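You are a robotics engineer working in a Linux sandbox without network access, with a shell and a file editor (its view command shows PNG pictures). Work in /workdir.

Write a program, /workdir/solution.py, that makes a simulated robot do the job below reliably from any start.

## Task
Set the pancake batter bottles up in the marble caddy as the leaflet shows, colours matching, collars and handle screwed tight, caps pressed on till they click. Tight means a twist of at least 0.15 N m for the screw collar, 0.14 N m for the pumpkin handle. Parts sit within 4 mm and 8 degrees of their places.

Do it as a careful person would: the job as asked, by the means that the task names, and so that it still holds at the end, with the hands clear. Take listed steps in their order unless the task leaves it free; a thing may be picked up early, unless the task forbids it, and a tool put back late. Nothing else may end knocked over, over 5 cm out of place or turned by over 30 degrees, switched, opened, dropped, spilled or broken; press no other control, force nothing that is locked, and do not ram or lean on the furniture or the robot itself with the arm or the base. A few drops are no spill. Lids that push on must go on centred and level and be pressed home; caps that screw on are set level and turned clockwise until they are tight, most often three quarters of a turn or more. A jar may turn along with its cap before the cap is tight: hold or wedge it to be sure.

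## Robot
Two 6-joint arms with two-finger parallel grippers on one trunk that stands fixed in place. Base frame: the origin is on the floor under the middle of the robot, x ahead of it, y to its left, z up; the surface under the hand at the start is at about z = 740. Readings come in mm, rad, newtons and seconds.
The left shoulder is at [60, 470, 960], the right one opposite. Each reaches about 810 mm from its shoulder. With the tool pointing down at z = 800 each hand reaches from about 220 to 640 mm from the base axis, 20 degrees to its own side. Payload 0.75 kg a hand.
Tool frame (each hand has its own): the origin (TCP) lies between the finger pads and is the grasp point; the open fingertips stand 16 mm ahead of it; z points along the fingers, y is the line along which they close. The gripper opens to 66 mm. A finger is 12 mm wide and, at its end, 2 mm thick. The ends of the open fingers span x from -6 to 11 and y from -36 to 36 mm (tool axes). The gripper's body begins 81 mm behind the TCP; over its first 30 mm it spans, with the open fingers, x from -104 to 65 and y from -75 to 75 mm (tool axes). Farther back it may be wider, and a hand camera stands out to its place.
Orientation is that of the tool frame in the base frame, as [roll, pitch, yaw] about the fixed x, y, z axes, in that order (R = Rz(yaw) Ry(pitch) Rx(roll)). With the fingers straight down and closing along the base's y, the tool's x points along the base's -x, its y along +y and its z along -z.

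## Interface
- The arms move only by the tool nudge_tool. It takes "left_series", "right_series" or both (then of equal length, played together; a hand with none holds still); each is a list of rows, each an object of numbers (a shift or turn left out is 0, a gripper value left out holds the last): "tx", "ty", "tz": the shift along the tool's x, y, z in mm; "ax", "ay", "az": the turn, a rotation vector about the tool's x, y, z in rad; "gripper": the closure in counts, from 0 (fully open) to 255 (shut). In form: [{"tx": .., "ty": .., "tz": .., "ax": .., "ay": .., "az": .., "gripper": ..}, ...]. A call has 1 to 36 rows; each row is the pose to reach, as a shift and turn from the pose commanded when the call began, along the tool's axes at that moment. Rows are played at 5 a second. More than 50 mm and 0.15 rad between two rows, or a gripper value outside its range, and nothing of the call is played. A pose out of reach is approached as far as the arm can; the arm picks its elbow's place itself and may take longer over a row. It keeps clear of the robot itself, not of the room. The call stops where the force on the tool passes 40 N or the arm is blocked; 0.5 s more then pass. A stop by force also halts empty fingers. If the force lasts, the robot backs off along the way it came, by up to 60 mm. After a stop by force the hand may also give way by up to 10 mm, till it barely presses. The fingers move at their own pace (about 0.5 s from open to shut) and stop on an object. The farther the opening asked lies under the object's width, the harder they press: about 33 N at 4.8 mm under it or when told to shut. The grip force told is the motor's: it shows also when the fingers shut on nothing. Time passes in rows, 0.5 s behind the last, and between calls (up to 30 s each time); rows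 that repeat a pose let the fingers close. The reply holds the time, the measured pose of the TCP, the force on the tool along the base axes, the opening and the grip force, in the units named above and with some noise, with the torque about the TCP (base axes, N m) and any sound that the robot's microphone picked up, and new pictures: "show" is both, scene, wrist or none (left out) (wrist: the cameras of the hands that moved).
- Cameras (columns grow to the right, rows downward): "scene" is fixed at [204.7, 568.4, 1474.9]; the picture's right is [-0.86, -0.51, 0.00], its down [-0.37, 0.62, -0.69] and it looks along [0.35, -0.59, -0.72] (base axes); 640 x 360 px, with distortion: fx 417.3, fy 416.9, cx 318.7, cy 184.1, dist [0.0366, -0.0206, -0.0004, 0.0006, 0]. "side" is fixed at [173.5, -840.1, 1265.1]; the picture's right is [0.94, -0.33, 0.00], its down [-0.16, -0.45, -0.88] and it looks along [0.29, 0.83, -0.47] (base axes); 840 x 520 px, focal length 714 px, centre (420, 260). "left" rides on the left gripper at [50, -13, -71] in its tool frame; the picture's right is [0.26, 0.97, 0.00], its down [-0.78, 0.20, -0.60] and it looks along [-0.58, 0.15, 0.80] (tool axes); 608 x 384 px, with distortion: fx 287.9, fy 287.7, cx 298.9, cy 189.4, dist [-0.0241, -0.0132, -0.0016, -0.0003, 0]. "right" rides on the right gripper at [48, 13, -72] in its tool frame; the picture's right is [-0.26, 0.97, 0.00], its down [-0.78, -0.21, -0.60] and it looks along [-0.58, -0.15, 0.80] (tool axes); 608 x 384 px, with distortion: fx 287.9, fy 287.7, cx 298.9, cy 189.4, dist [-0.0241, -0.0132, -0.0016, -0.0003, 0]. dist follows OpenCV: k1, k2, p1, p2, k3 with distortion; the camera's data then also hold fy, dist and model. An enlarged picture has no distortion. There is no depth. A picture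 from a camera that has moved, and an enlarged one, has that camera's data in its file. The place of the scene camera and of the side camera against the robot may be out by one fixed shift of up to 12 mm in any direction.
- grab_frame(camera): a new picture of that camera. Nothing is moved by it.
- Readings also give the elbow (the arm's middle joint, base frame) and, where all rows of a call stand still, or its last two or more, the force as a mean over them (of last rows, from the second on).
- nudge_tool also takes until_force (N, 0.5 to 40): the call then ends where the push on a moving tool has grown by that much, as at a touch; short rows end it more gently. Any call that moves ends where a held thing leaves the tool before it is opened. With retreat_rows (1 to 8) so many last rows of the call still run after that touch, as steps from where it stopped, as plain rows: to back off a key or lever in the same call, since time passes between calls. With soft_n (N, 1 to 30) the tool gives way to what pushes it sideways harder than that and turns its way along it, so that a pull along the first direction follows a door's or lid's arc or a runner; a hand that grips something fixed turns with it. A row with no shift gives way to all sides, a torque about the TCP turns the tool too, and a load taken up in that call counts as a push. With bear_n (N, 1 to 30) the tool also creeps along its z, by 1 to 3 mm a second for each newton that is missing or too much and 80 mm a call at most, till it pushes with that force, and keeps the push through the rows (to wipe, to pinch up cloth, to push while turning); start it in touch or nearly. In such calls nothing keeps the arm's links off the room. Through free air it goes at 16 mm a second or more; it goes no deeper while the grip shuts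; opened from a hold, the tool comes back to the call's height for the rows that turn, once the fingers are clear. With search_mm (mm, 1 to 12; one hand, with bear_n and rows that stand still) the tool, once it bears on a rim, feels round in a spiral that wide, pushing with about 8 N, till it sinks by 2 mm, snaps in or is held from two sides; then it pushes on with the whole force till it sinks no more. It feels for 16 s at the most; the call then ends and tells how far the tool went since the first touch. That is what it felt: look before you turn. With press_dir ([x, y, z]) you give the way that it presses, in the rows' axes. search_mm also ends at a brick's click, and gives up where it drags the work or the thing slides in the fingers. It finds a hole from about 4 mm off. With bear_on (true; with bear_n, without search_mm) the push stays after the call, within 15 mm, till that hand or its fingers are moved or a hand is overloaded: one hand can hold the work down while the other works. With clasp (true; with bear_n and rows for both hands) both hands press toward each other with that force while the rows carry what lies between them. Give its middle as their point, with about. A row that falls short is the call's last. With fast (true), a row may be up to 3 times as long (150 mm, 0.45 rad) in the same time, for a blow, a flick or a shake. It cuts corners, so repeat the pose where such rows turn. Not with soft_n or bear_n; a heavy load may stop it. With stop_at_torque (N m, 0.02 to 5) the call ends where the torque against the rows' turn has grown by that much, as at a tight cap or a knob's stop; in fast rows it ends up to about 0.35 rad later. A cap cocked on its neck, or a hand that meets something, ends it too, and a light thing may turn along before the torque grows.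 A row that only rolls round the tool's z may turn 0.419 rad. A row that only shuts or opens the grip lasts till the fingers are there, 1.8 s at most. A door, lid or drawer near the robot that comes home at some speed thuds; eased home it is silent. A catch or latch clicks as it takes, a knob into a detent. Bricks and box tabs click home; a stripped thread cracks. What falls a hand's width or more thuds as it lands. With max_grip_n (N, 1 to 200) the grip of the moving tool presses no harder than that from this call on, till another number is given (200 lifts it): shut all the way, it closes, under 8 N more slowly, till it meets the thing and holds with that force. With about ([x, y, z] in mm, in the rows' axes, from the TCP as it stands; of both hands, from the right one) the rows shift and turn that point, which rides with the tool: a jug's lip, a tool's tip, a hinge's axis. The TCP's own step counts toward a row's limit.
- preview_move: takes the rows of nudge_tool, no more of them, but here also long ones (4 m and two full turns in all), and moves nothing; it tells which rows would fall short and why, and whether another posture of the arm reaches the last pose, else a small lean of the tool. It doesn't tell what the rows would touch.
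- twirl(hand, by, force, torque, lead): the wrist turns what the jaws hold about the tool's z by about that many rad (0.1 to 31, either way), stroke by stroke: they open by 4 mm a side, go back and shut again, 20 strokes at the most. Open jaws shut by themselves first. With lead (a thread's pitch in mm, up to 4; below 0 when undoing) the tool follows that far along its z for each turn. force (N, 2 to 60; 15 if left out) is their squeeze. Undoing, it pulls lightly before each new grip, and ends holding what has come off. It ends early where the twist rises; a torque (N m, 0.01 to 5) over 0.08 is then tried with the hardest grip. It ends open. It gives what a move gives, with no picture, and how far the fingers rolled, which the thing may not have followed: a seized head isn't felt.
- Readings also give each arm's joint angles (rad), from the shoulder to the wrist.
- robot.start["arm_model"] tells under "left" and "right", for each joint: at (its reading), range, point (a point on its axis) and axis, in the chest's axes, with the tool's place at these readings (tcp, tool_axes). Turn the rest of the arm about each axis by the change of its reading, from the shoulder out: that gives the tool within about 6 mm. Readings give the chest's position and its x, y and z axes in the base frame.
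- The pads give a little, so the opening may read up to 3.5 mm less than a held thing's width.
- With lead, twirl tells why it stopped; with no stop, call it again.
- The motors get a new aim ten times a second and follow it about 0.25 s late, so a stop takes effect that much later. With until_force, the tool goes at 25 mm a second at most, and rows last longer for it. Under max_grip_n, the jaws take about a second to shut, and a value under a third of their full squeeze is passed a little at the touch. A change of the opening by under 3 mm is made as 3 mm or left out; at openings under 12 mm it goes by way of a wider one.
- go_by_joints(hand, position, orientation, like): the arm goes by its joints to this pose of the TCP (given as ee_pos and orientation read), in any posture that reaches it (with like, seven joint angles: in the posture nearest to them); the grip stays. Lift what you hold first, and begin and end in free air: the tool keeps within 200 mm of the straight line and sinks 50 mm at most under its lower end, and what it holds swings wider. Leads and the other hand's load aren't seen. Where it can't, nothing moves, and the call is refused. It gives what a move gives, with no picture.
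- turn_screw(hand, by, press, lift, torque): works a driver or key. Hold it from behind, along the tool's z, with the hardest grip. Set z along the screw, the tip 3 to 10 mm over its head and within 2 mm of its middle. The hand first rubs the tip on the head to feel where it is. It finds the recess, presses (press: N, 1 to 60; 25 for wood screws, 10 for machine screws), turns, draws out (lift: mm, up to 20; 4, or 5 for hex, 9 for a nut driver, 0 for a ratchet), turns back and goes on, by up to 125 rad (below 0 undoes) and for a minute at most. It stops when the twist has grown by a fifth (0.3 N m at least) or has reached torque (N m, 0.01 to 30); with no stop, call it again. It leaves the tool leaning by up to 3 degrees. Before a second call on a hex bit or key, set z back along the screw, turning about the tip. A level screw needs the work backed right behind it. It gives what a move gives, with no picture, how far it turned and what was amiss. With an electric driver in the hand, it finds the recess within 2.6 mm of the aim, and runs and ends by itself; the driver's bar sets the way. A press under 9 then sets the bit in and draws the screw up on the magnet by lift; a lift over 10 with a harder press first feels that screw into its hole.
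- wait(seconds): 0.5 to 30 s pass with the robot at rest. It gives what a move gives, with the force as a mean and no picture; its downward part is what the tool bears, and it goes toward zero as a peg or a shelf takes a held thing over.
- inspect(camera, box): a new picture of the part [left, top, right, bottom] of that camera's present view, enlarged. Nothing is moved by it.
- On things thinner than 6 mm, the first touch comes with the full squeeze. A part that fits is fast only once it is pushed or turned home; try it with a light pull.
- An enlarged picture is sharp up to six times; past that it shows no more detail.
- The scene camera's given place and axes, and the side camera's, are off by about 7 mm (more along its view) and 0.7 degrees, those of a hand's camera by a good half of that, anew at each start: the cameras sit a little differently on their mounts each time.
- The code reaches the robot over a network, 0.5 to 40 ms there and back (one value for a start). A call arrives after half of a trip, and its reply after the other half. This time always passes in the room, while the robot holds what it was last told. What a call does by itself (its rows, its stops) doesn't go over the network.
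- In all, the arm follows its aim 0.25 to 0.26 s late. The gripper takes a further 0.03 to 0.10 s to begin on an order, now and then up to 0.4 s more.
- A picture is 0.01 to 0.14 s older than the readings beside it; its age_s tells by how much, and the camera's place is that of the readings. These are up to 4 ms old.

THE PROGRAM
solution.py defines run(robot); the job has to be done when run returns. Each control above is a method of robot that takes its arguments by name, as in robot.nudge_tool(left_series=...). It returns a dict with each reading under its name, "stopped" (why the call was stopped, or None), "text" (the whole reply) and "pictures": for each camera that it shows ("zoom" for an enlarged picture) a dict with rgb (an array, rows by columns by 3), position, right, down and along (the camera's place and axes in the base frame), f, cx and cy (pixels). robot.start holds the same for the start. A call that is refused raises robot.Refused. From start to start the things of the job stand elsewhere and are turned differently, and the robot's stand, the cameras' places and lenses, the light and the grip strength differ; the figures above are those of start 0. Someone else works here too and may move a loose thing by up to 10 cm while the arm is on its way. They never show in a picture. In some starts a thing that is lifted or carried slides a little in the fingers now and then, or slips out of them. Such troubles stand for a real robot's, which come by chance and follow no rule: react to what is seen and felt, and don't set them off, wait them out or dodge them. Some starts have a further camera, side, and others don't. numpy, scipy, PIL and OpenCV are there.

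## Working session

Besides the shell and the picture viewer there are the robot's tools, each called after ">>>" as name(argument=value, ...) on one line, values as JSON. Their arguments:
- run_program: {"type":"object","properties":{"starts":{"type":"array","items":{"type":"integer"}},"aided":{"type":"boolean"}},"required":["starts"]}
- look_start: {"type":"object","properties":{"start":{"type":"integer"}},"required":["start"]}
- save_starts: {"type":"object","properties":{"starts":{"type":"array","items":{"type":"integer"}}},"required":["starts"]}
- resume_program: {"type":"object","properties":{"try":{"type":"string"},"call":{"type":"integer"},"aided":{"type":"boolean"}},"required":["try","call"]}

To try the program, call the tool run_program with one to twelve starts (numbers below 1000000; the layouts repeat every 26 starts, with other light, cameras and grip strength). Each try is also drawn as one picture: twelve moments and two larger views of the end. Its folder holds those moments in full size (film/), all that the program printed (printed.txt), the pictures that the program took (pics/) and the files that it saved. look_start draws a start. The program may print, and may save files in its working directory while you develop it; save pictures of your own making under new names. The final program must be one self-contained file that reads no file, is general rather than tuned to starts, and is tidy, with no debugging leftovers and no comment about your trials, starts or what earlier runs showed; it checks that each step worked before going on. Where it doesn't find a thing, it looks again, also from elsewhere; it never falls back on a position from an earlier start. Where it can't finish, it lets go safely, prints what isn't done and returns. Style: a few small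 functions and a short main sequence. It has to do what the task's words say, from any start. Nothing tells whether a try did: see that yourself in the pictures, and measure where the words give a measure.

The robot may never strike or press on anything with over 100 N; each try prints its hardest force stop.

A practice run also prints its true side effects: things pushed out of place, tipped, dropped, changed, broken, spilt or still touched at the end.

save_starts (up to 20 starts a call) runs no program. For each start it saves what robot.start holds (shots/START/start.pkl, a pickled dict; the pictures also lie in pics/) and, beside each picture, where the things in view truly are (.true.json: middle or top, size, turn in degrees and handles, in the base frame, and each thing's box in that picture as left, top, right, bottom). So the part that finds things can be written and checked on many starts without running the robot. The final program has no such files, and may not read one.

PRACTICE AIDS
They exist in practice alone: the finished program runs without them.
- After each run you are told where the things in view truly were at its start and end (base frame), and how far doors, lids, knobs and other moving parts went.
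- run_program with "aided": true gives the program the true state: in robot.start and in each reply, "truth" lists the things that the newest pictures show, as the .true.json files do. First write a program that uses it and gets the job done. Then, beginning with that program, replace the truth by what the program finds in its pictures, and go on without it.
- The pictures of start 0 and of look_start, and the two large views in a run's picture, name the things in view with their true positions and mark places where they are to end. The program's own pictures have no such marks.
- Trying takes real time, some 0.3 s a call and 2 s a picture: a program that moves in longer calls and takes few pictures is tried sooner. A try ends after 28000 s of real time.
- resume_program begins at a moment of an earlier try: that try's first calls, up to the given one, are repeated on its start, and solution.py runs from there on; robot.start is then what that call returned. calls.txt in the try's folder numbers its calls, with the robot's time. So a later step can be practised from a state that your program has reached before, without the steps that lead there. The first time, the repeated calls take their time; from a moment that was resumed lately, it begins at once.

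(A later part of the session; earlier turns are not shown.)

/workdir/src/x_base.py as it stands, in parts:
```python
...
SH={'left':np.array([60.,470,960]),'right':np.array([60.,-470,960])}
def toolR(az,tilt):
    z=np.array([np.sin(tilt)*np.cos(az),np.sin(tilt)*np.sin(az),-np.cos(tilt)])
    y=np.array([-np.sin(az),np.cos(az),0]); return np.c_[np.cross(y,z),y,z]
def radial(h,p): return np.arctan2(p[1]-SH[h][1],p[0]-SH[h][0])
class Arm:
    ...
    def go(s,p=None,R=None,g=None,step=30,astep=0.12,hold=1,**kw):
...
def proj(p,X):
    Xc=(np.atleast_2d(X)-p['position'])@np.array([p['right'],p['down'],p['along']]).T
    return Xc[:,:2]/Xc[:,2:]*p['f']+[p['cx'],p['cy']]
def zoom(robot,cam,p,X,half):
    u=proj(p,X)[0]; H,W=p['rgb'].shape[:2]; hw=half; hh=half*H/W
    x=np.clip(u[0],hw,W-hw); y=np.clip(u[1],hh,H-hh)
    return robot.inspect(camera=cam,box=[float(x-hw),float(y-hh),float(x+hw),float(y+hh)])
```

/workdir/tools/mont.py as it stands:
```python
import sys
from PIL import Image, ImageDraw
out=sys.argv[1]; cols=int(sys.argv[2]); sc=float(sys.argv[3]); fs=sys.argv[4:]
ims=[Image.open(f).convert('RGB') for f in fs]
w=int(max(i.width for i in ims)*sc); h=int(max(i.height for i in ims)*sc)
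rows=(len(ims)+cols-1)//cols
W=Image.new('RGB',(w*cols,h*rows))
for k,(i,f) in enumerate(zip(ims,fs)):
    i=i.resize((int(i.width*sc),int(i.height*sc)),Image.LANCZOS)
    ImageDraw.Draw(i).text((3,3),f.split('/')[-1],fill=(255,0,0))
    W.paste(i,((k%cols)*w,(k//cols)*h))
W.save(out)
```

```bash
cd /workdir; for D in $(ls -d runs/* | tail -3); do echo $D; cut -c1-250 $D/printed.txt | head -30; done
```

```text
runs/005_start0
T0 1798070474.7727954
<class 'list'> [{'name': 'batter bottle', 'centre': [351.0, 92.0, 795.0], 'size': [44.0, 44.0, 110.0], 'yaw': -144.0, 'tilt': 0, 'foot_top_z': [740.0, 850.0]}, {'name': 'piping nozzle', 'centre': [606.0, -236.0, 759.0], 'size': [26.0, 26.0, 38.0], 'y
tilt right p [514.5 -63.9 899.5] err [ 2.  -6.3 -0.5] aerr [-0.47  0.25 -0.75] F [-1.5 -1.9 -0.2] T [-0.01 -0.02  0.02] w 0.0 26.0 t 4.3
low right p [518.  -59.8 822.5] err [ 5.5 -2.2  7.5] aerr [ 0.27 -0.32 -0.44] F [ 1.2 -0.6  1.3] T [-0.06  0.07 -0.03] w 0.0 25.1 t 6.1
in right p [518.2 -59.5 776.7] err [ 5.7 -1.9  6.7] aerr [ 0.33 -0.34 -0.47] F [ 0.6 -0.1  0.8] T [-0.02  0.06  0.  ] w 0.0 25.7 t 8.5
pull right p [507.6 -62.9 770.8] err [3.97 2.78 0.8 ] aerr [ 0.42 -0.42  0.1 ] F [5.5 5.4 1.5] T [-0.08  0.01  0.02] w 0.0 25.7 t 10.3
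pull right p [499.  -66.  774.1] err [4.24 7.77 4.1 ] aerr [ 0.96 -1.01  0.39] F [6.5 7.7 0.9] T [-0.03  0.03 -0.02] w 0.0 26.1 t 11.8
pull right p [493.4 -71.8 779. ] err [ 7.51 10.05  9.  ] aerr [ 1.5  -1.6   0.28] F [10.4 10.2  0.5] T [ 0.07 -0.03 -0.05] w 0.0 25.7 t 13.4
pull right p [487.  -77.9 783.1] err [ 9.98 12.03 13.1 ] aerr [ 2.08 -2.16  0.19] F [11.1 11.9  0.3] T [ 0.07 -0.06 -0.04] w 0.0 25.6 t 14.9
pull right p [478.2 -85.1 789.5] err [10.05 12.92 19.5 ] aerr [ 2.43 -2.54  0.19] F [3.5 4.5 8.7] T [ 0.09 -0.11 -0.02] w 0.0 25.8 t 16.5
pull right p [ 462.2 -101.6  776.5] err [2.91 4.5  6.5 ] aerr [ 0.65 -0.59  0.13] F [0.1 0.  1.2] T [ 0.04 -0.04 -0.03] w 0.0 25.3 t 18.0
real 20.49282741546631
runs/005_start15
T0 1798070474.765263
<class 'list'> [{'name': 'batter bottle', 'centre': [726.0, 286.0, 795.0], 'size': [44.0, 44.0, 110.0], 'yaw': 52.0, 'tilt': 0, 'foot_top_z': [740.0, 850.0]}, {'name': 'piping nozzle', 'centre': [345.0, -335.0, 759.0], 'size': [26.0, 26.0, 38.0], 'ya
tilt right p [ 509.4 -157.3  902.3] err [-3.1  0.3  2.3] aerr [-0.19  0.13  0.15] F [-2.  -1.4  0.9] T [ 0.    0.07 -0.01] w 0.0 21.4 t 4.1
low right p [ 512.9 -154.4  820.4] err [0.4 3.2 5.4] aerr [ 0.09 -0.45  0.38] F [ 0.  -0.1  0.7] T [0.02 0.03 0.03] w 0.0 21.3 t 5.8
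in right p [ 514.1 -155.4  775.7] err [1.6 2.2 5.7] aerr [-0.07 -0.49  0.19] F [-2.3 -0.9  3.7] T [-0.03  0.03  0.03] w 0.0 21.0 t 8.2
pull right p [ 512.1 -159.8  776.5] err [9.48 4.62 6.5 ] aerr [ 0.76 -1.59 -0.19] F [7.6 3.9 1.9] T [-0.07  0.12 -0.01] w 0.0 21.4 t 9.9
pull right p [ 507.1 -167.5  781.1] err [14.35  3.74 11.1 ] aerr [ 1.21 -2.25 -0.37] F [10.1  4.5  3.7] T [-0.05  0.12 -0.01] w 0.0 21.2 t 11.6
pull right p [ 503.3 -172.4  784.2] err [20.43  5.65 14.2 ] aerr [ 1.69 -2.96 -0.6 ] F [13.5  7.8  1.6] T [-0.05  0.01 -0.04] w 0.0 21.3 t 13.3
pull right p [ 495.3 -177.7  787.5] err [22.3   7.17 17.5 ] aerr [ 2.05 -3.41 -0.74] F [15.5  8.9  2.1] T [-0.02 -0.02 -0.05] w 0.0 21.2 t 15.0
pull right p [ 487.5 -183.5  790.4] err [24.38  8.19 20.4 ] aerr [ 2.37 -3.95 -0.54] F [16.8  9.5  3.8] T [ 0.03 -0.11  0.  ] w 0.0 21.4 t 16.7
pull right p [ 478.5 -189.2  793.1] err [25.25  9.31 23.1 ] aerr [ 2.53 -4.26 -0.52] F [17.   8.8  4. ] T [ 0.05 -0.1  -0.01] w 0.0 20.6 t 18.4
real 21.769415855407715
runs/005_start2
T0 1798070474.7341256
<class 'list'> [{'name': 'batter bottle', 'centre': [483.0, 230.0, 795.0], 'size': [44.0, 44.0, 110.0], 'yaw': -19.0, 'tilt': 0, 'foot_top_z': [740.0, 850.0]}, {'name': 'piping nozzle', 'centre': [348.0, -40.0, 759.0], 'size': [26.0, 26.0, 38.0], 'ya
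tilt right p [ 509.  -107.9  899.7] err [-3.5 -0.3 -0.3] aerr [-0.43  0.59  0.03] F [-2.9 -2.6 -0.2] T [-0.01  0.05 -0.02] w 0.0 20.5 t 4.1
low right p [ 513.7 -104.8  819.5] err [1.2 2.8 4.5] aerr [ 0.17 -0.25  0.01] F [0.5 0.2 1.1] T [-0.03  0.06  0.01] w 0.0 21.6 t 5.8
in right p [ 513.1 -105.5  774.5] err [0.6 2.1 4.5] aerr [-0.01 -0.03  0.  ] F [0.  0.3 0.4] T [-0.04  0.02 -0.03] w 0.0 21.2 t 8.1
pull right p [ 507.4 -108.2  772. ] err [4.27 6.9  2.  ] aerr [ 0.49 -0.66  0.12] F [6.  5.9 1.1] T [-0.07  0.04 -0.03] w 0.0 20.9 t 9.9
pull right p [ 501.5 -113.7  778.2] err [7.73 8.9  8.2 ] aerr [ 1.18 -1.35  0.06] F [8.3 7.9 1. ] T [-0.03  0.04 -0.03] w 0.0 21.3 t 11.6
pull right p [ 495.9 -118.1  782. ] err [11.5 12.  12. ] aerr [ 1.87 -2.05 -0.11] F [13.  11.4  0.4] T [ 0.03  0.02 -0.07] w 0.0 21.0 t 13.3
pull right p [ 488.4 -123.9  785.7] err [13.37 13.71 15.7 ] aerr [ 2.22 -2.5  -0.11] F [14.2 11.5  0.8] T [ 0.06 -0.03 -0.09] w 0.0 21.2 t 15.0
pull right p [ 481.1 -129.8  788.4] err [15.43 15.31 18.4 ] aerr [ 2.58 -2.95  0.01] F [15.3 12.9  2.3] T [ 0.05 -0.08 -0.05] w 0.0 21.0 t 16.7
pull right p [ 473.3 -135.   791.4] err [17.   17.61 21.4 ] aerr [ 2.87 -3.45  0.06] F [15.1 13.   3.6] T [ 0.12 -0.11 -0.03] w 0.0 21.1 t 18.4
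real 22.090792894363403
```

```bash
cd /workdir
cat > src/e3.py <<'E'
def run(robot):
    R=Arm(robot,'right'); L=Arm(robot,'left')
    P=robot.start['pictures']; S=P['side']; log=[]
    th=robot.start['truth']
    L.go(L.cp+[-30,150,0])
    p=np.array([420,-330,980.]); v=p-S['position']; v/=np.linalg.norm(v)
    z=np.array([0.5,0,-1.]); z-=v*(z@v); z/=np.linalg.norm(z)
    Rt=np.c_[np.cross(v,z),v,z]
    for k,Rk in enumerate([Rt,Rt@Ro.from_rotvec([0,0,np.pi/2]).as_matrix(),Rt@Ro.from_rotvec([0,0,-np.pi/2]).as_matrix()]):
        R.go(p+[0,0,4],Rk,g=110,hold=3)
        r=zoom(robot,'side',S,R.p-55*R.R[:,2],160); log.append((r,'body'))
        r=zoom(robot,'side',S,R.p-10*R.R[:,2],70); log.append((r,'tip'))
    R.go(p+[-100,-100,60],toolR(0,0))
    for t in th:
        if t['name']!='leaflet':
            r=zoom(robot,'side',S,np.array(t['centre']),90 if t['name']=='marble caddy' else 70); log.append((r,t))
    pickle.dump(log,open('log.pkl','wb'))
E
cat src/x_base.py src/e3.py > solution.py
```

```text
(no output)
```

>>> run_program(starts=[0], aided=true)

```text
start 0: the program ran to its end; ended at 19 s after 25 calls; force stops 0; side effects: none; picture: runs/006_start0/film.png
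truly, at the start (base frame, mm): batter bottle middle [351.0, 92.0, 795.0], turned -144.0 degrees; piping nozzle middle [606.0, -236.0, 759.0], turned 133.0 degrees; batter bottle middle [703.0, 204.0, 795.0], turned 6.0 degrees; piping nozzle middle [459.0, -154.0, 759.0], turned -93.0 degrees; batter bottle middle [346.0, -27.0, 795.0], turned -175.0 degrees; piping nozzle middle [456.0, -207.0, 759.0], turned 137.0 degrees; screw collar middle [483.0, -388.0, 750.0], turned -132.0 degrees; nozzle cap middle [582.0, -151.0, 751.0], turned 147.0 degrees; screw collar middle [590.0, -317.0, 750.0], turned -23.0 degrees; nozzle cap middle [647.0, -150.0, 751.0], turned 147.0 degrees; screw collar middle [692.0, -317.0, 750.0], turned 48.0 degrees; nozzle cap middle [504.0, -214.0, 751.0], turned -144.0 degrees; pumpkin handle middle [395.0, 235.0, 755.0], turned -87.0 degrees; marble caddy middle [540.0, -10.0, 765.0], turned -90.0 degrees; leaflet middle [785.0, -51.0, 873.0], turned -91.0 degrees
truly, at the end (base frame, mm): batter bottle middle [351.0, 92.0, 795.0], turned -144.0 degrees; piping nozzle middle [606.0, -236.0, 759.0], turned 133.0 degrees; batter bottle middle [703.0, 204.0, 795.0], turned 6.0 degrees; piping nozzle middle [459.0, -154.0, 759.0], turned -93.0 degrees; batter bottle middle [346.0, -27.0, 795.0], turned -175.0 degrees; piping nozzle middle [456.0, -207.0, 759.0], turned 137.0 degrees; screw collar middle [483.0, -388.0, 750.0], turned -132.0 degrees; nozzle cap middle [582.0, -151.0, 751.0], turned 147.0 degrees; screw collar middle [590.0, -317.0, 750.0], turned -23.0 degrees; nozzle cap middle [647.0, -150.0, 751.0], turned 147.0 degrees; screw collar middle [692.0, -317.0, 750.0], turned 48.0 degrees; nozzle cap middle [504.0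, -214.0, 751.0], turned -144.0 degrees; pumpkin handle middle [395.0, 235.0, 755.0], turned -87.0 degrees; sugar pumpkin middle [430.0, 440.0, 769.0], turned -90.0 degrees; fence biscuit middle [430.0, 522.0, 771.0], turned -90.0 degrees
```

```bash
cd /workdir; D=$(ls -d runs/* | tail -1); ls $D; cat > tools/grip.py <<'E'
import sys; sys.path.insert(0,'src')
from x_base import *
log=pickle.load(open(sys.argv[1]+'/log.pkl','rb'))
ims=[]
for k,(r,t) in enumerate(log[:6]):
    p=r['pictures']['zoom']; im=np.ascontiguousarray((255*(p['rgb']/255.)**0.6).astype(np.uint8))
    tp=np.array(r['right_ee_pos']); R=Ro.from_euler('xyz',r['right_orientation']).as_matrix()
    ax=0 if k<2 else 1
    for a in range(-100,101,10):
        for z in range(-140,21,10):
            X=np.zeros(3); X[ax]=a; X[2]=z
            u=proj(p,tp+R@X)[0]
            cv2.circle(im,(int(u[0]),int(u[1])),3 if (a%50==0 and z%50==0) else 1,(255,0,0) if a==0 or z==0 else (0,255,255),-1)
    ims.append(im)
W=np.vstack([np.hstack(ims[i:i+2]) for i in (0,2,4)])
cv2.imwrite('tmp/a.png',W[...,::-1])
E
python3 tools/grip.py $D
```

```text
calls.txt
film
film.png
log.pkl
pics
printed.txt
solution.pyTraceback (most recent call last):
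  File "/workdir/tools/grip.py", line 7, in <module>
    tp=np.array(r['right_ee_pos']); R=Ro.from_euler('xyz',r['right_orientation']).as_matrix()
                ~^^^^^^^^^^^^^^^^
KeyError: 'right_ee_pos'
```

View /workdir/tmp/a.png

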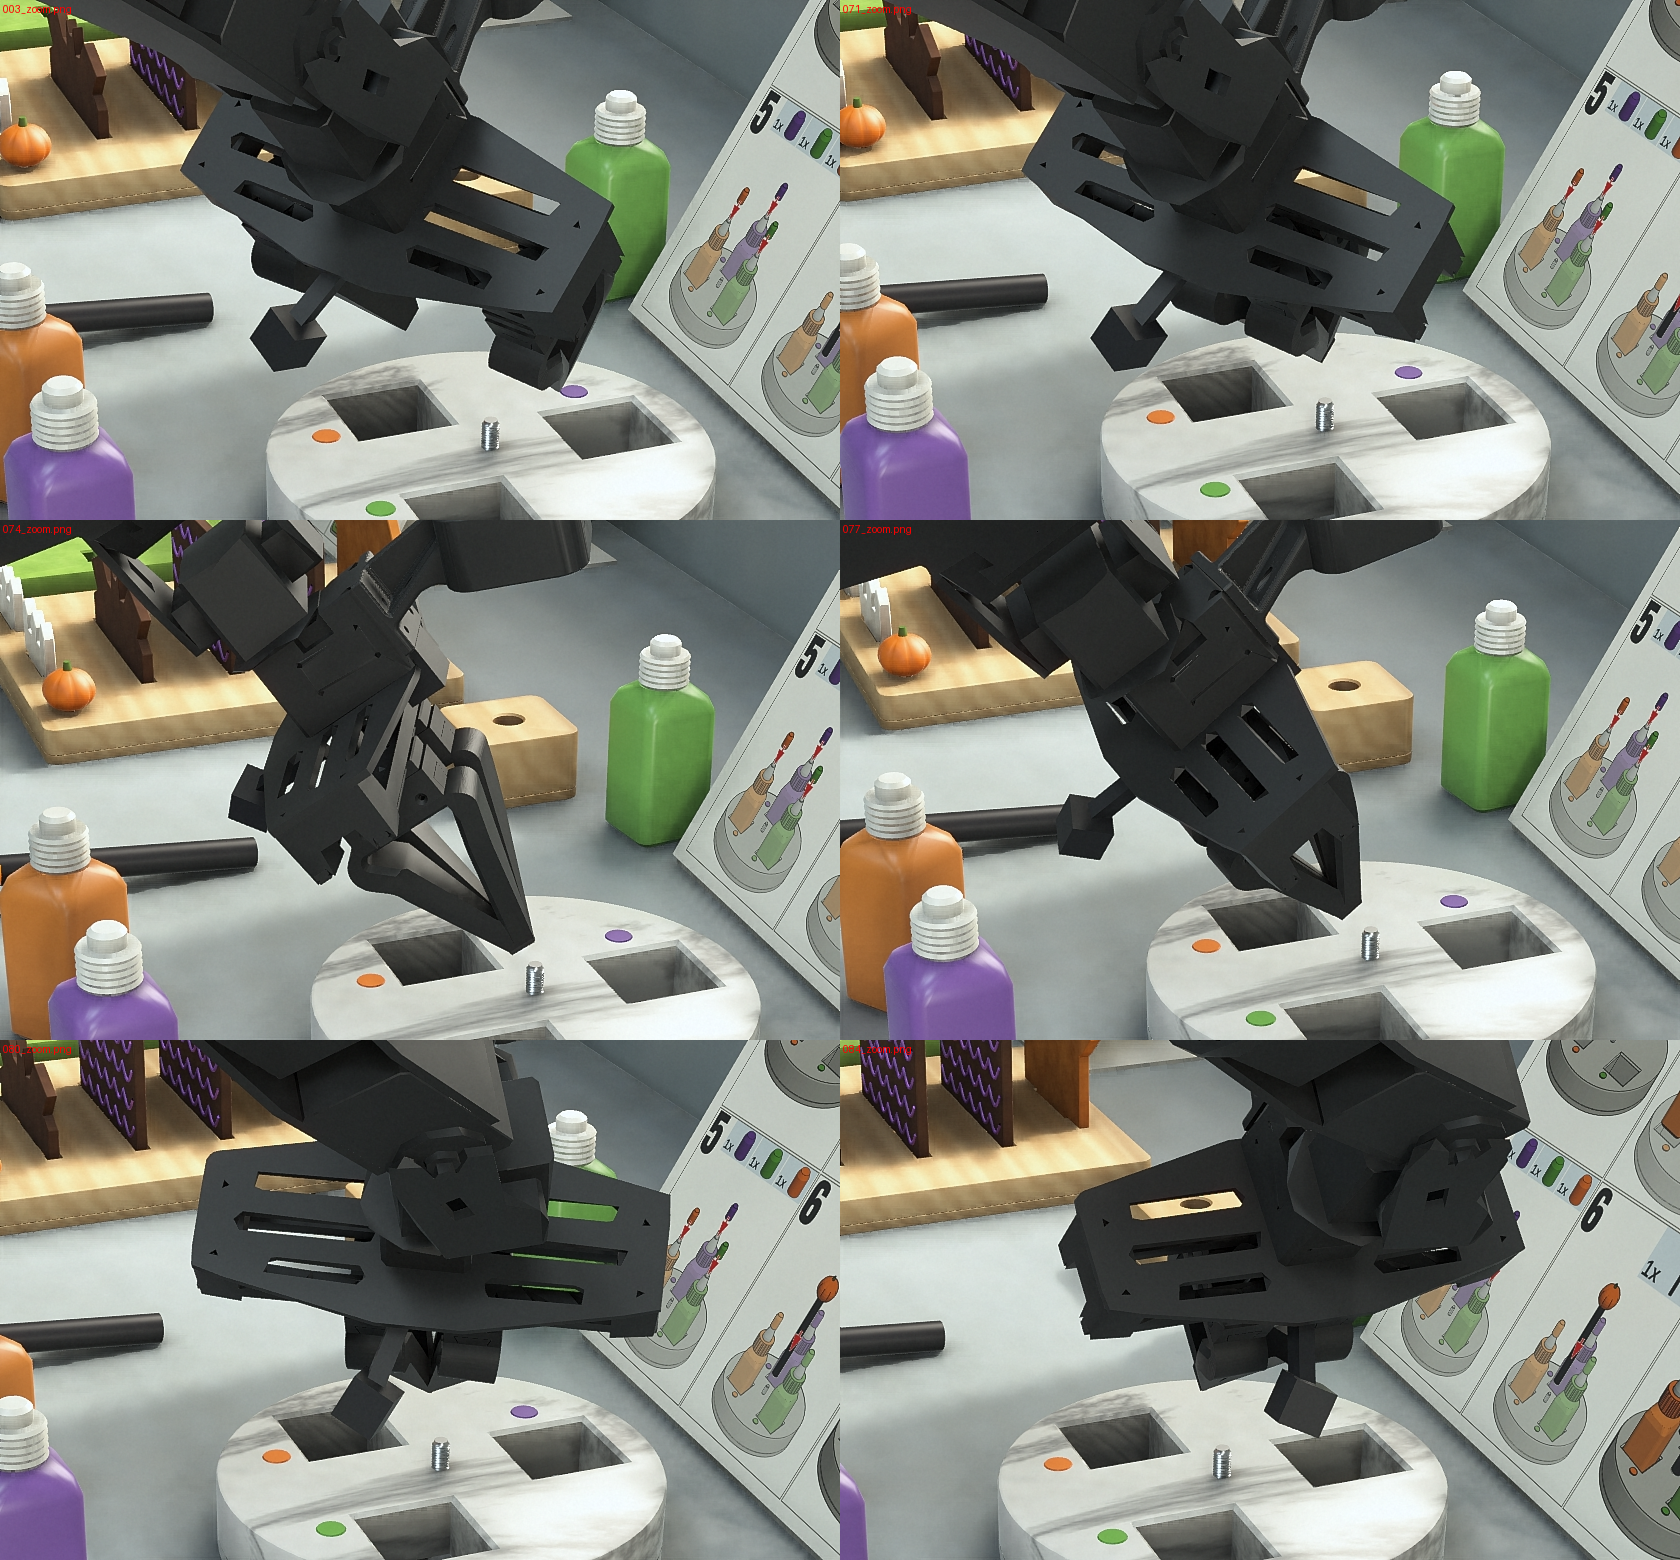

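```bash
cd /workdir; D=runs/006_start0; python3 - <<'E'
import re
s=open('tools/grip.py').read()
s=s.replace("    tp=np.array(r['right_ee_pos']); R=Ro.from_euler('xyz',r['right_orientation']).as_matrix()\n","""    tp=np.array([420,-330,984.]); v=tp-[0,0,4]-p['position']; v/=np.linalg.norm(v)
    z=np.array([0.5,0,-1.]); z-=v*(z@v); z/=np.linalg.norm(z)
    R=np.c_[np.cross(v,z),v,z]@Ro.from_rotvec([0,0,[0,np.pi/2,-np.pi/2][k//2]]).as_matrix()
""").replace("for i in (0,2,4)","for i in (0,2)")
open('tools/grip.py','w').write(s)
E
python3 tools/grip.py $D && python3 -c "
import pickle;l=pickle.load(open('runs/006_start0/log.pkl','rb'));print(l[0][0].keys())"
```

```text
dict_keys(['stopped', 'text', '2.63 times; it has an f, cx and cy of its own', 'truth', 'pictures'])
```

View /workdir/tmp/a.png

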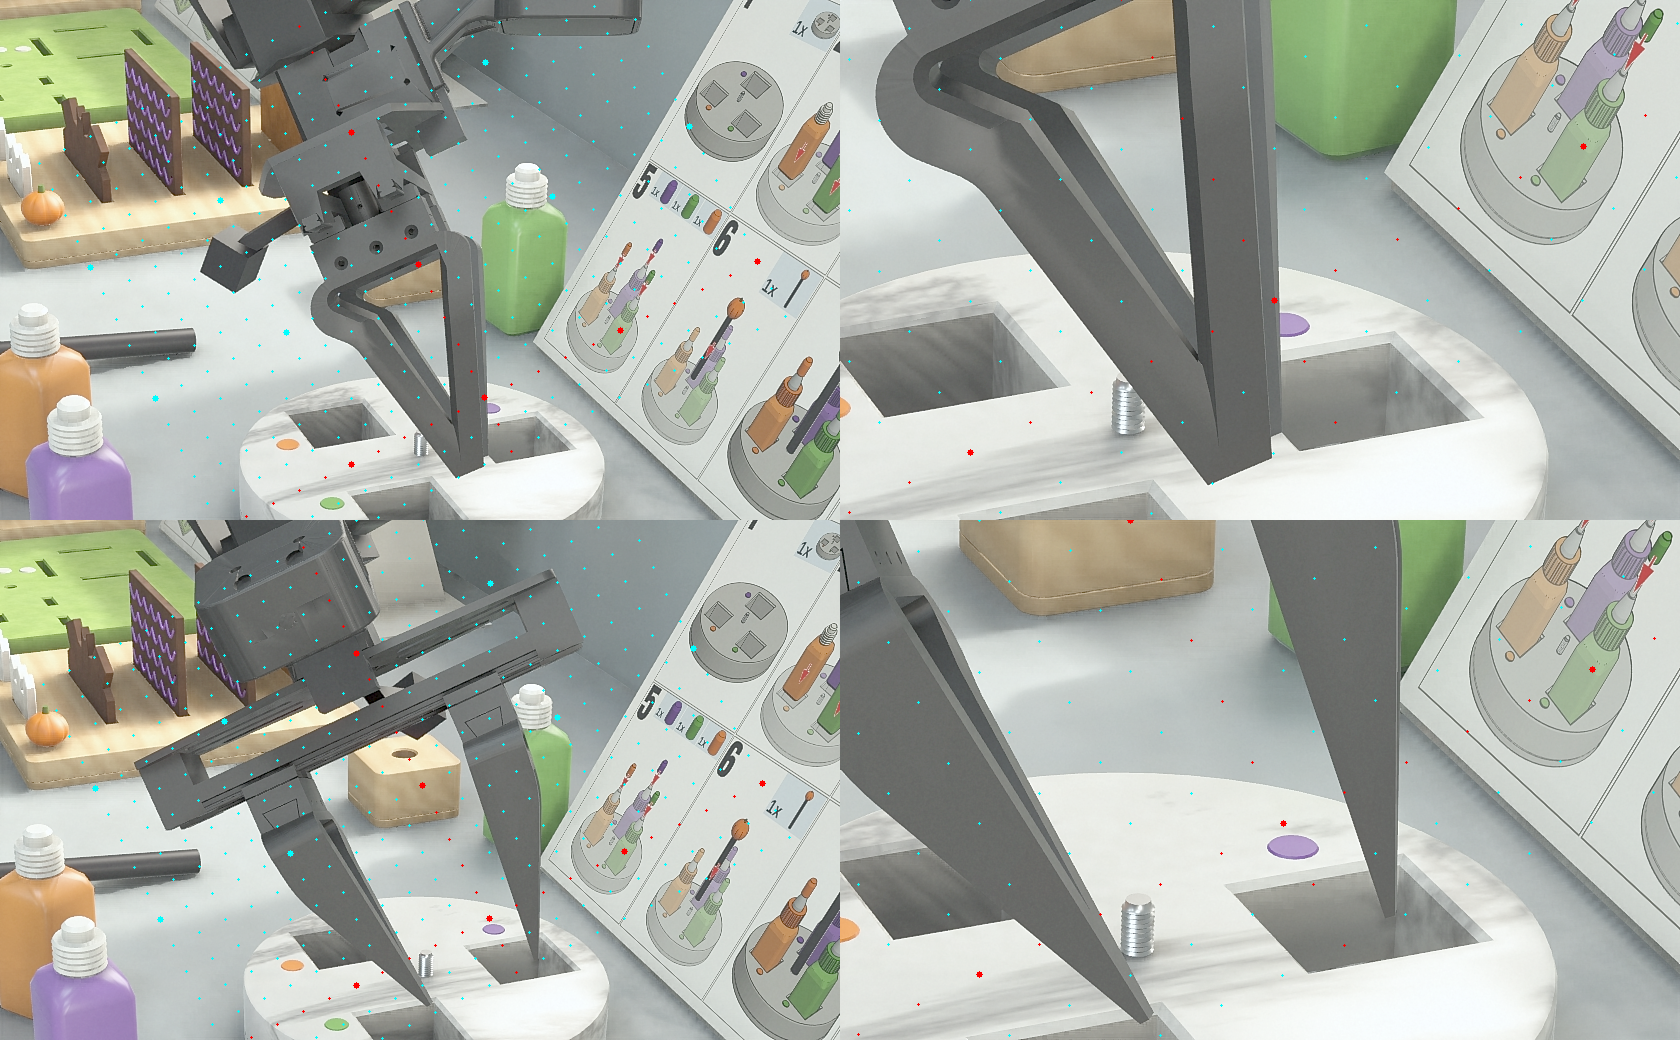

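```bash
cd /workdir
cat > tools/prof.py <<'E'
import sys; sys.path.insert(0,'src')
from x_base import *
log=pickle.load(open('runs/006_start0/log.pkl','rb'))
ims=[]
for k,(r,t) in enumerate(log[6:]):
    p=r['pictures']['zoom']; c=np.array(t['centre'])
    v=c-p['position']; d=np.linalg.norm(v); v/=d
    rt=np.cross(v,[0,0,1]); rt/=np.linalg.norm(rt); dn=np.cross(v,rt)
    s=8 if t['name'] in('piping nozzle','screw collar','nozzle cap') else 4
    g=np.mgrid[-260:260,-210:210]/s
    X=c+g[1][...,None]*rt+g[0][...,None]*dn
    u=proj(p,X.reshape(-1,3)).reshape(520,420,2).astype(np.float32)
    im=cv2.remap(p['rgb'],u[...,0],u[...,1],cv2.INTER_CUBIC)
    print(k,t['name'],c,'elev',np.degrees(np.arcsin(-v[2])).round(1),'d',d.round(),'az',np.degrees(np.arctan2(v[1],v[0])).round(1),t['yaw'])
    if k in (0,2,4,1,3,6,7,8): ims.append(im)
W=np.vstack([np.hstack(ims[i:i+4]) for i in (0,4)])
cv2.imwrite('tmp/a.png',W[...,::-1])
E
python3 tools/prof.py
```

```text
0 batter bottle [351.  92. 795.] elev 26.4 d 1059.0 az 79.2 -144.0
1 piping nozzle [ 606. -236.  759.] elev 34.3 d 899.0 az 54.4 133.0
2 batter bottle [703. 204. 795.] elev 21.9 d 1262.0 az 63.1 6.0
3 piping nozzle [ 459. -154.  759.] elev 34.3 d 899.0 az 67.4 -93.0
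4 batter bottle [346. -27. 795.] elev 29.5 d 955.0 az 78.0 -175.0
5 piping nozzle [ 456. -207.  759.] elev 36.1 d 858.0 az 66.0 137.0
6 screw collar [ 483. -388.  750.] elev 43.2 d 752.0 az 55.6 -132.0
7 nozzle cap [ 582. -151.  751.] elev 32.7 d 952.0 az 59.3 147.0
8 screw collar [ 590. -317.  750.] elev 37.6 d 844.0 az 51.5 -23.0
9 nozzle cap [ 647. -150.  751.] elev 31.6 d 982.0 az 55.5 147.0
10 screw collar [ 692. -317.  750.] elev 35.0 d 899.0 az 45.3 48.0
11 nozzle cap [ 504. -214.  751.] elev 36.0 d 875.0 az 62.2 -144.0
12 pumpkin handle [395. 235. 755.] elev 24.9 d 1210.0 az 78.4 -87.0
13 marble caddy [540. -10. 765.] elev 28.9 d 1036.0 az 66.2 -90.0
```

View /workdir/tmp/a.png

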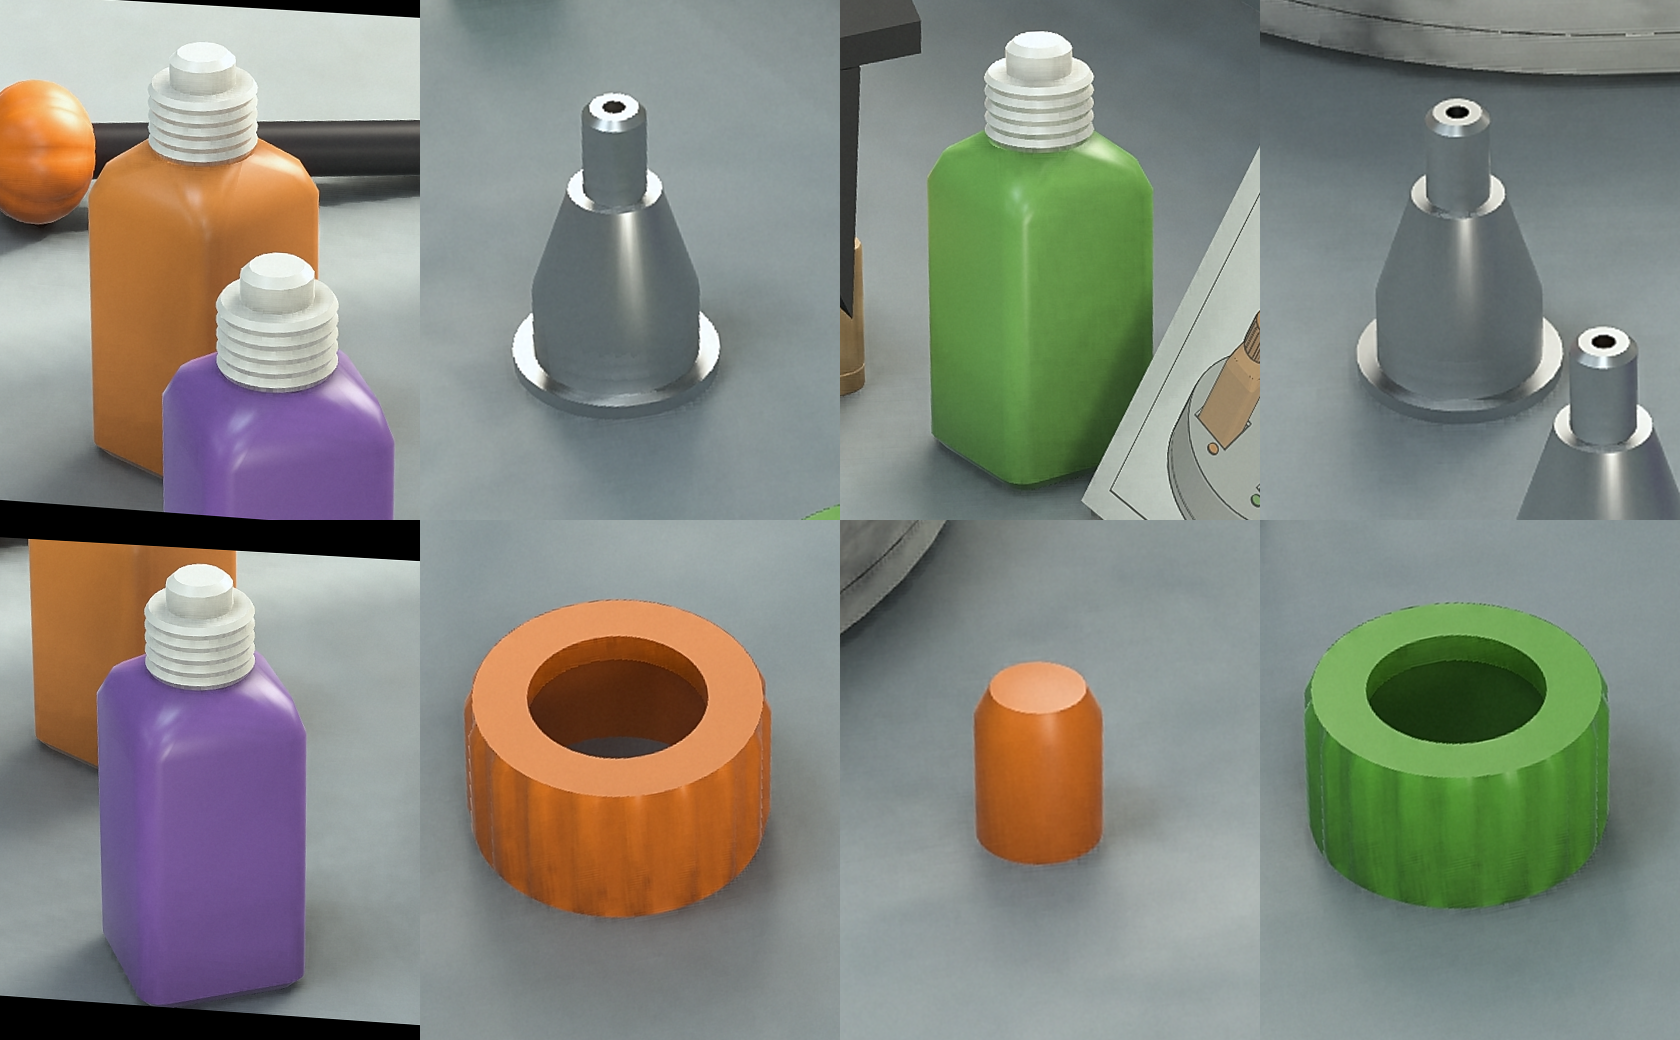

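```bash
cd /workdir
cat > src/e4.py <<'E'
def run(robot):
    R=Arm(robot,'right'); L=Arm(robot,'left'); log=[]
    th=robot.start['truth']
    C=np.array([t for t in th if t['name']=='marble caddy'][0]['centre'])+[0,0,10]
    rng=np.random.default_rng(1)
    L.go(L.cp+[-30,200,0])
    for A in (R,L):
        h=A.h; cam=np.array([48,13 if h=='right' else -13,-72.])
        A.go([A.cp[0],A.cp[1],1000])
        n=0
        while n<16:
            az0=radial(h,C); a=az0+rng.uniform(-.5,.5); d=rng.uniform(40,260); z=rng.uniform(880,960)
            p=np.r_[C[:2]-d*np.array([np.cos(a),np.sin(a)]),z]
            el=np.arctan2(z+50-C[2],d+60)
            tilt=np.radians(54+rng.uniform(2,16))-el
            Rt=toolR(a+rng.uniform(-.1,.1)+(.15 if h=='right' else -.15),tilt)@Ro.from_rotvec([0,0,rng.uniform(-.3,.3)]).as_matrix()
            if np.linalg.norm(p-200*Rt[:,2]-SH[h])>590: continue
            n+=1
            r=A.go(p,Rt,step=45,astep=.14,hold=2,show='wrist'); log.append((h,A.cp,A.cR,r))
            if n%4==0:
                for dd in ([0,0,12],[-8*np.sin(a),8*np.cos(a),0]):
                    s=1 if n%8 else -1
                    r=A.go(A.cp+s*np.array(dd),hold=2,show='wrist'); log.append((h,A.cp,A.cR,r))
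        A.go([300,-330 if h=='right' else 330,1020],toolR(0,0))
    S=robot.start['pictures']
    log.append(zoom(robot,'side',S['side'],C,90)); log.append(zoom(robot,'scene',S['scene'],C,65))
    pickle.dump((robot.start,log),open('log.pkl','wb'))
E
cat src/x_base.py src/e4.py > solution.py
```

```text
(no output)
```

>>> run_program(starts=[0,17,6], aided=true)

```text
start 0: the program ran to its end; ended at 91 s after 55 calls; force stops 0; side effects: none; picture: runs/007_start0/film.png
truly, at the start (base frame, mm): batter bottle middle [351.0, 92.0, 795.0], turned -144.0 degrees; piping nozzle middle [606.0, -236.0, 759.0], turned 133.0 degrees; batter bottle middle [703.0, 204.0, 795.0], turned 6.0 degrees; piping nozzle middle [459.0, -154.0, 759.0], turned -93.0 degrees; batter bottle middle [346.0, -27.0, 795.0], turned -175.0 degrees; piping nozzle middle [456.0, -207.0, 759.0], turned 137.0 degrees; screw collar middle [483.0, -388.0, 750.0], turned -132.0 degrees; nozzle cap middle [582.0, -151.0, 751.0], turned 147.0 degrees; screw collar middle [590.0, -317.0, 750.0], turned -23.0 degrees; nozzle cap middle [647.0, -150.0, 751.0], turned 147.0 degrees; screw collar middle [692.0, -317.0, 750.0], turned 48.0 degrees; nozzle cap middle [504.0, -214.0, 751.0], turned -144.0 degrees; pumpkin handle middle [395.0, 235.0, 755.0], turned -87.0 degrees; marble caddy middle [540.0, -10.0, 765.0], turned -90.0 degrees; leaflet middle [785.0, -51.0, 873.0], turned -91.0 degrees
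truly, at the end (base frame, mm): batter bottle middle [351.0, 92.0, 795.0], turned -144.0 degrees; piping nozzle middle [606.0, -236.0, 759.0], turned 133.0 degrees; batter bottle middle [703.0, 204.0, 795.0], turned 6.0 degrees; piping nozzle middle [459.0, -154.0, 759.0], turned -93.0 degrees; batter bottle middle [346.0, -27.0, 795.0], turned -175.0 degrees; piping nozzle middle [456.0, -207.0, 759.0], turned 137.0 degrees; screw collar middle [483.0, -388.0, 750.0], turned -132.0 degrees; nozzle cap middle [582.0, -151.0, 751.0], turned 147.0 degrees; screw collar middle [590.0, -317.0, 750.0], turned -23.0 degrees; nozzle cap middle [647.0, -150.0, 751.0], turned 147.0 degrees; screw collar middle [692.0, -317.0, 750.0], turned 48.0 degrees; nozzle cap middle [504.0, -214.0, 751.0], turned -144.0 degrees; pumpkin handle middle [395.0, 235.0, 755.0], turned -87.0 degrees; sugar pumpkin middle [430.0, 440.0, 769.0], turned -90.0 degrees; fence biscuit middle [430.0, 522.0, 771.0], turned -90.0 degrees; bat biscuit middle [485.0, 530.0, 781.0], turned -90.0 degrees

start 17: the program ran to its end; ended at 89 s after 55 calls; force stops 0; side effects: none; picture: runs/007_start17/film.png
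truly, at the start (base frame, mm): batter bottle middle [610.0, 367.0, 795.0], turned -101.0 degrees; piping nozzle middle [469.0, -250.0, 759.0], turned 174.0 degrees; batter bottle middle [356.0, 116.0, 795.0], turned -147.0 degrees; piping nozzle middle [347.0, -91.0, 759.0], turned -99.0 degrees; batter bottle middle [574.0, 255.0, 795.0], turned 35.0 degrees; piping nozzle middle [376.0, -225.0, 759.0], turned 106.0 degrees; screw collar middle [726.0, -336.0, 750.0], turned -43.0 degrees; nozzle cap middle [436.0, -151.0, 751.0], turned -26.0 degrees; screw collar middle [563.0, -283.0, 750.0], turned 72.0 degrees; nozzle cap middle [607.0, -204.0, 751.0], turned 4.0 degrees; screw collar middle [423.0, -400.0, 750.0], turned 135.0 degrees; nozzle cap middle [527.0, -190.0, 751.0], turned 124.0 degrees; pumpkin handle middle [423.0, 273.0, 755.0], turned -79.0 degrees; marble caddy middle [540.0, -10.0, 765.0], turned -90.0 degrees; sugar pumpkin middle [430.0, 440.0, 769.0], turned -90.0 degrees
truly, at the end (base frame, mm): batter bottle middle [610.0, 367.0, 795.0], turned -101.0 degrees; piping nozzle middle [469.0, -250.0, 759.0], turned 174.0 degrees; batter bottle middle [356.0, 116.0, 795.0], turned -147.0 degrees; piping nozzle middle [347.0, -91.0, 759.0], turned -99.0 degrees; batter bottle middle [574.0, 255.0, 795.0], turned 35.0 degrees; piping nozzle middle [376.0, -225.0, 759.0], turned 106.0 degrees; screw collar middle [726.0, -336.0, 750.0], turned -43.0 degrees; nozzle cap middle [436.0, -151.0, 751.0], turned -26.0 degrees; screw collar middle [563.0, -283.0, 750.0], turned 72.0 degrees; nozzle cap middle [607.0, -204.0, 751.0], turned 4.0 degrees; screw collar middle [423.0, -400.0, 750.0], turned 135.0 degrees; nozzle cap middle [527.0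, -190.0, 751.0], turned 124.0 degrees; pumpkin handle middle [423.0, 273.0, 755.0], turned -79.0 degrees; sugar pumpkin middle [430.0, 440.0, 769.0], turned -90.0 degrees; fence biscuit middle [430.0, 522.0, 771.0], turned -90.0 degrees; bat biscuit middle [485.0, 530.0, 781.0], turned -90.0 degrees

start 6: the program ran to its end; ended at 89 s after 55 calls; force stops 0; side effects: none; picture: runs/007_start6/film.png
truly, at the start (base frame, mm): batter bottle middle [514.0, 201.0, 795.0], turned -56.0 degrees; piping nozzle middle [589.0, -159.0, 759.0], turned -3.0 degrees; batter bottle middle [422.0, 141.0, 795.0], turned -61.0 degrees; piping nozzle middle [353.0, -48.0, 759.0], turned 76.0 degrees; batter bottle middle [396.0, 257.0, 795.0], turned 33.0 degrees; piping nozzle middle [541.0, -243.0, 759.0], turned -31.0 degrees; screw collar middle [415.0, -231.0, 750.0], turned -72.0 degrees; nozzle cap middle [724.0, -327.0, 751.0], turned -62.0 degrees; screw collar middle [445.0, -161.0, 750.0], turned 148.0 degrees; nozzle cap middle [608.0, -220.0, 751.0], turned -10.0 degrees; screw collar middle [473.0, -301.0, 750.0], turned 113.0 degrees; nozzle cap middle [288.0, -201.0, 751.0], turned 69.0 degrees; pumpkin handle middle [538.0, 367.0, 766.0], turned 36.0 degrees; marble caddy middle [540.0, -10.0, 765.0], turned -90.0 degrees; sugar pumpkin middle [404.0, 435.0, 769.0], turned -86.0 degrees; handle rest middle [650.0, 290.0, 760.0], turned -90.0 degrees
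truly, at the end (base frame, mm): batter bottle middle [514.0, 201.0, 795.0], turned -56.0 degrees; piping nozzle middle [589.0, -159.0, 759.0], turned -3.0 degrees; batter bottle middle [422.0, 141.0, 795.0], turned -61.0 degrees; piping nozzle middle [353.0, -48.0, 759.0], turned 76.0 degrees; batter bottle middle [396.0, 257.0, 795.0], turned 33.0 degrees; piping nozzle middle [541.0, -243.0, 759.0], turned -31.0 degrees; screw collar middle [415.0, -231.0, 750.0], turned -72.0 degrees; nozzle cap middle [724.0, -327.0, 751.0], turned -62.0 degrees; screw collar middle [445.0, -161.0, 750.0], turned 148.0 degrees; nozzle cap middle [608.0, -220.0, 751.0], turned -10.0 degrees; screw collar middle [473.0, -301.0, 750.0], turned 113.0 degrees; nozzle cap middle [288.0, -201.0, 751.0], turned 69.0 degrees; pumpkin handle middle [538.0, 367.0, 766.0], turned 36.0 degrees; sugar pumpkin middle [404.0, 435.0, 769.0], turned -86.0 degrees; fence biscuit middle [398.0, 517.0, 771.0], turned -86.0 degrees; bat biscuit middle [452.0, 529.0, 781.0], turned -86.0 degrees
```

```bash
cd /workdir; ls -d runs/* | tail -3; python3 tools/mont.py tmp/a.png 4 0.75 $(ls runs/007_start17/pics/0*_{right,left}.png | sed -n '2~3p' | head -16)
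```

```text
runs/007_start0
runs/007_start17
runs/007_start6
```

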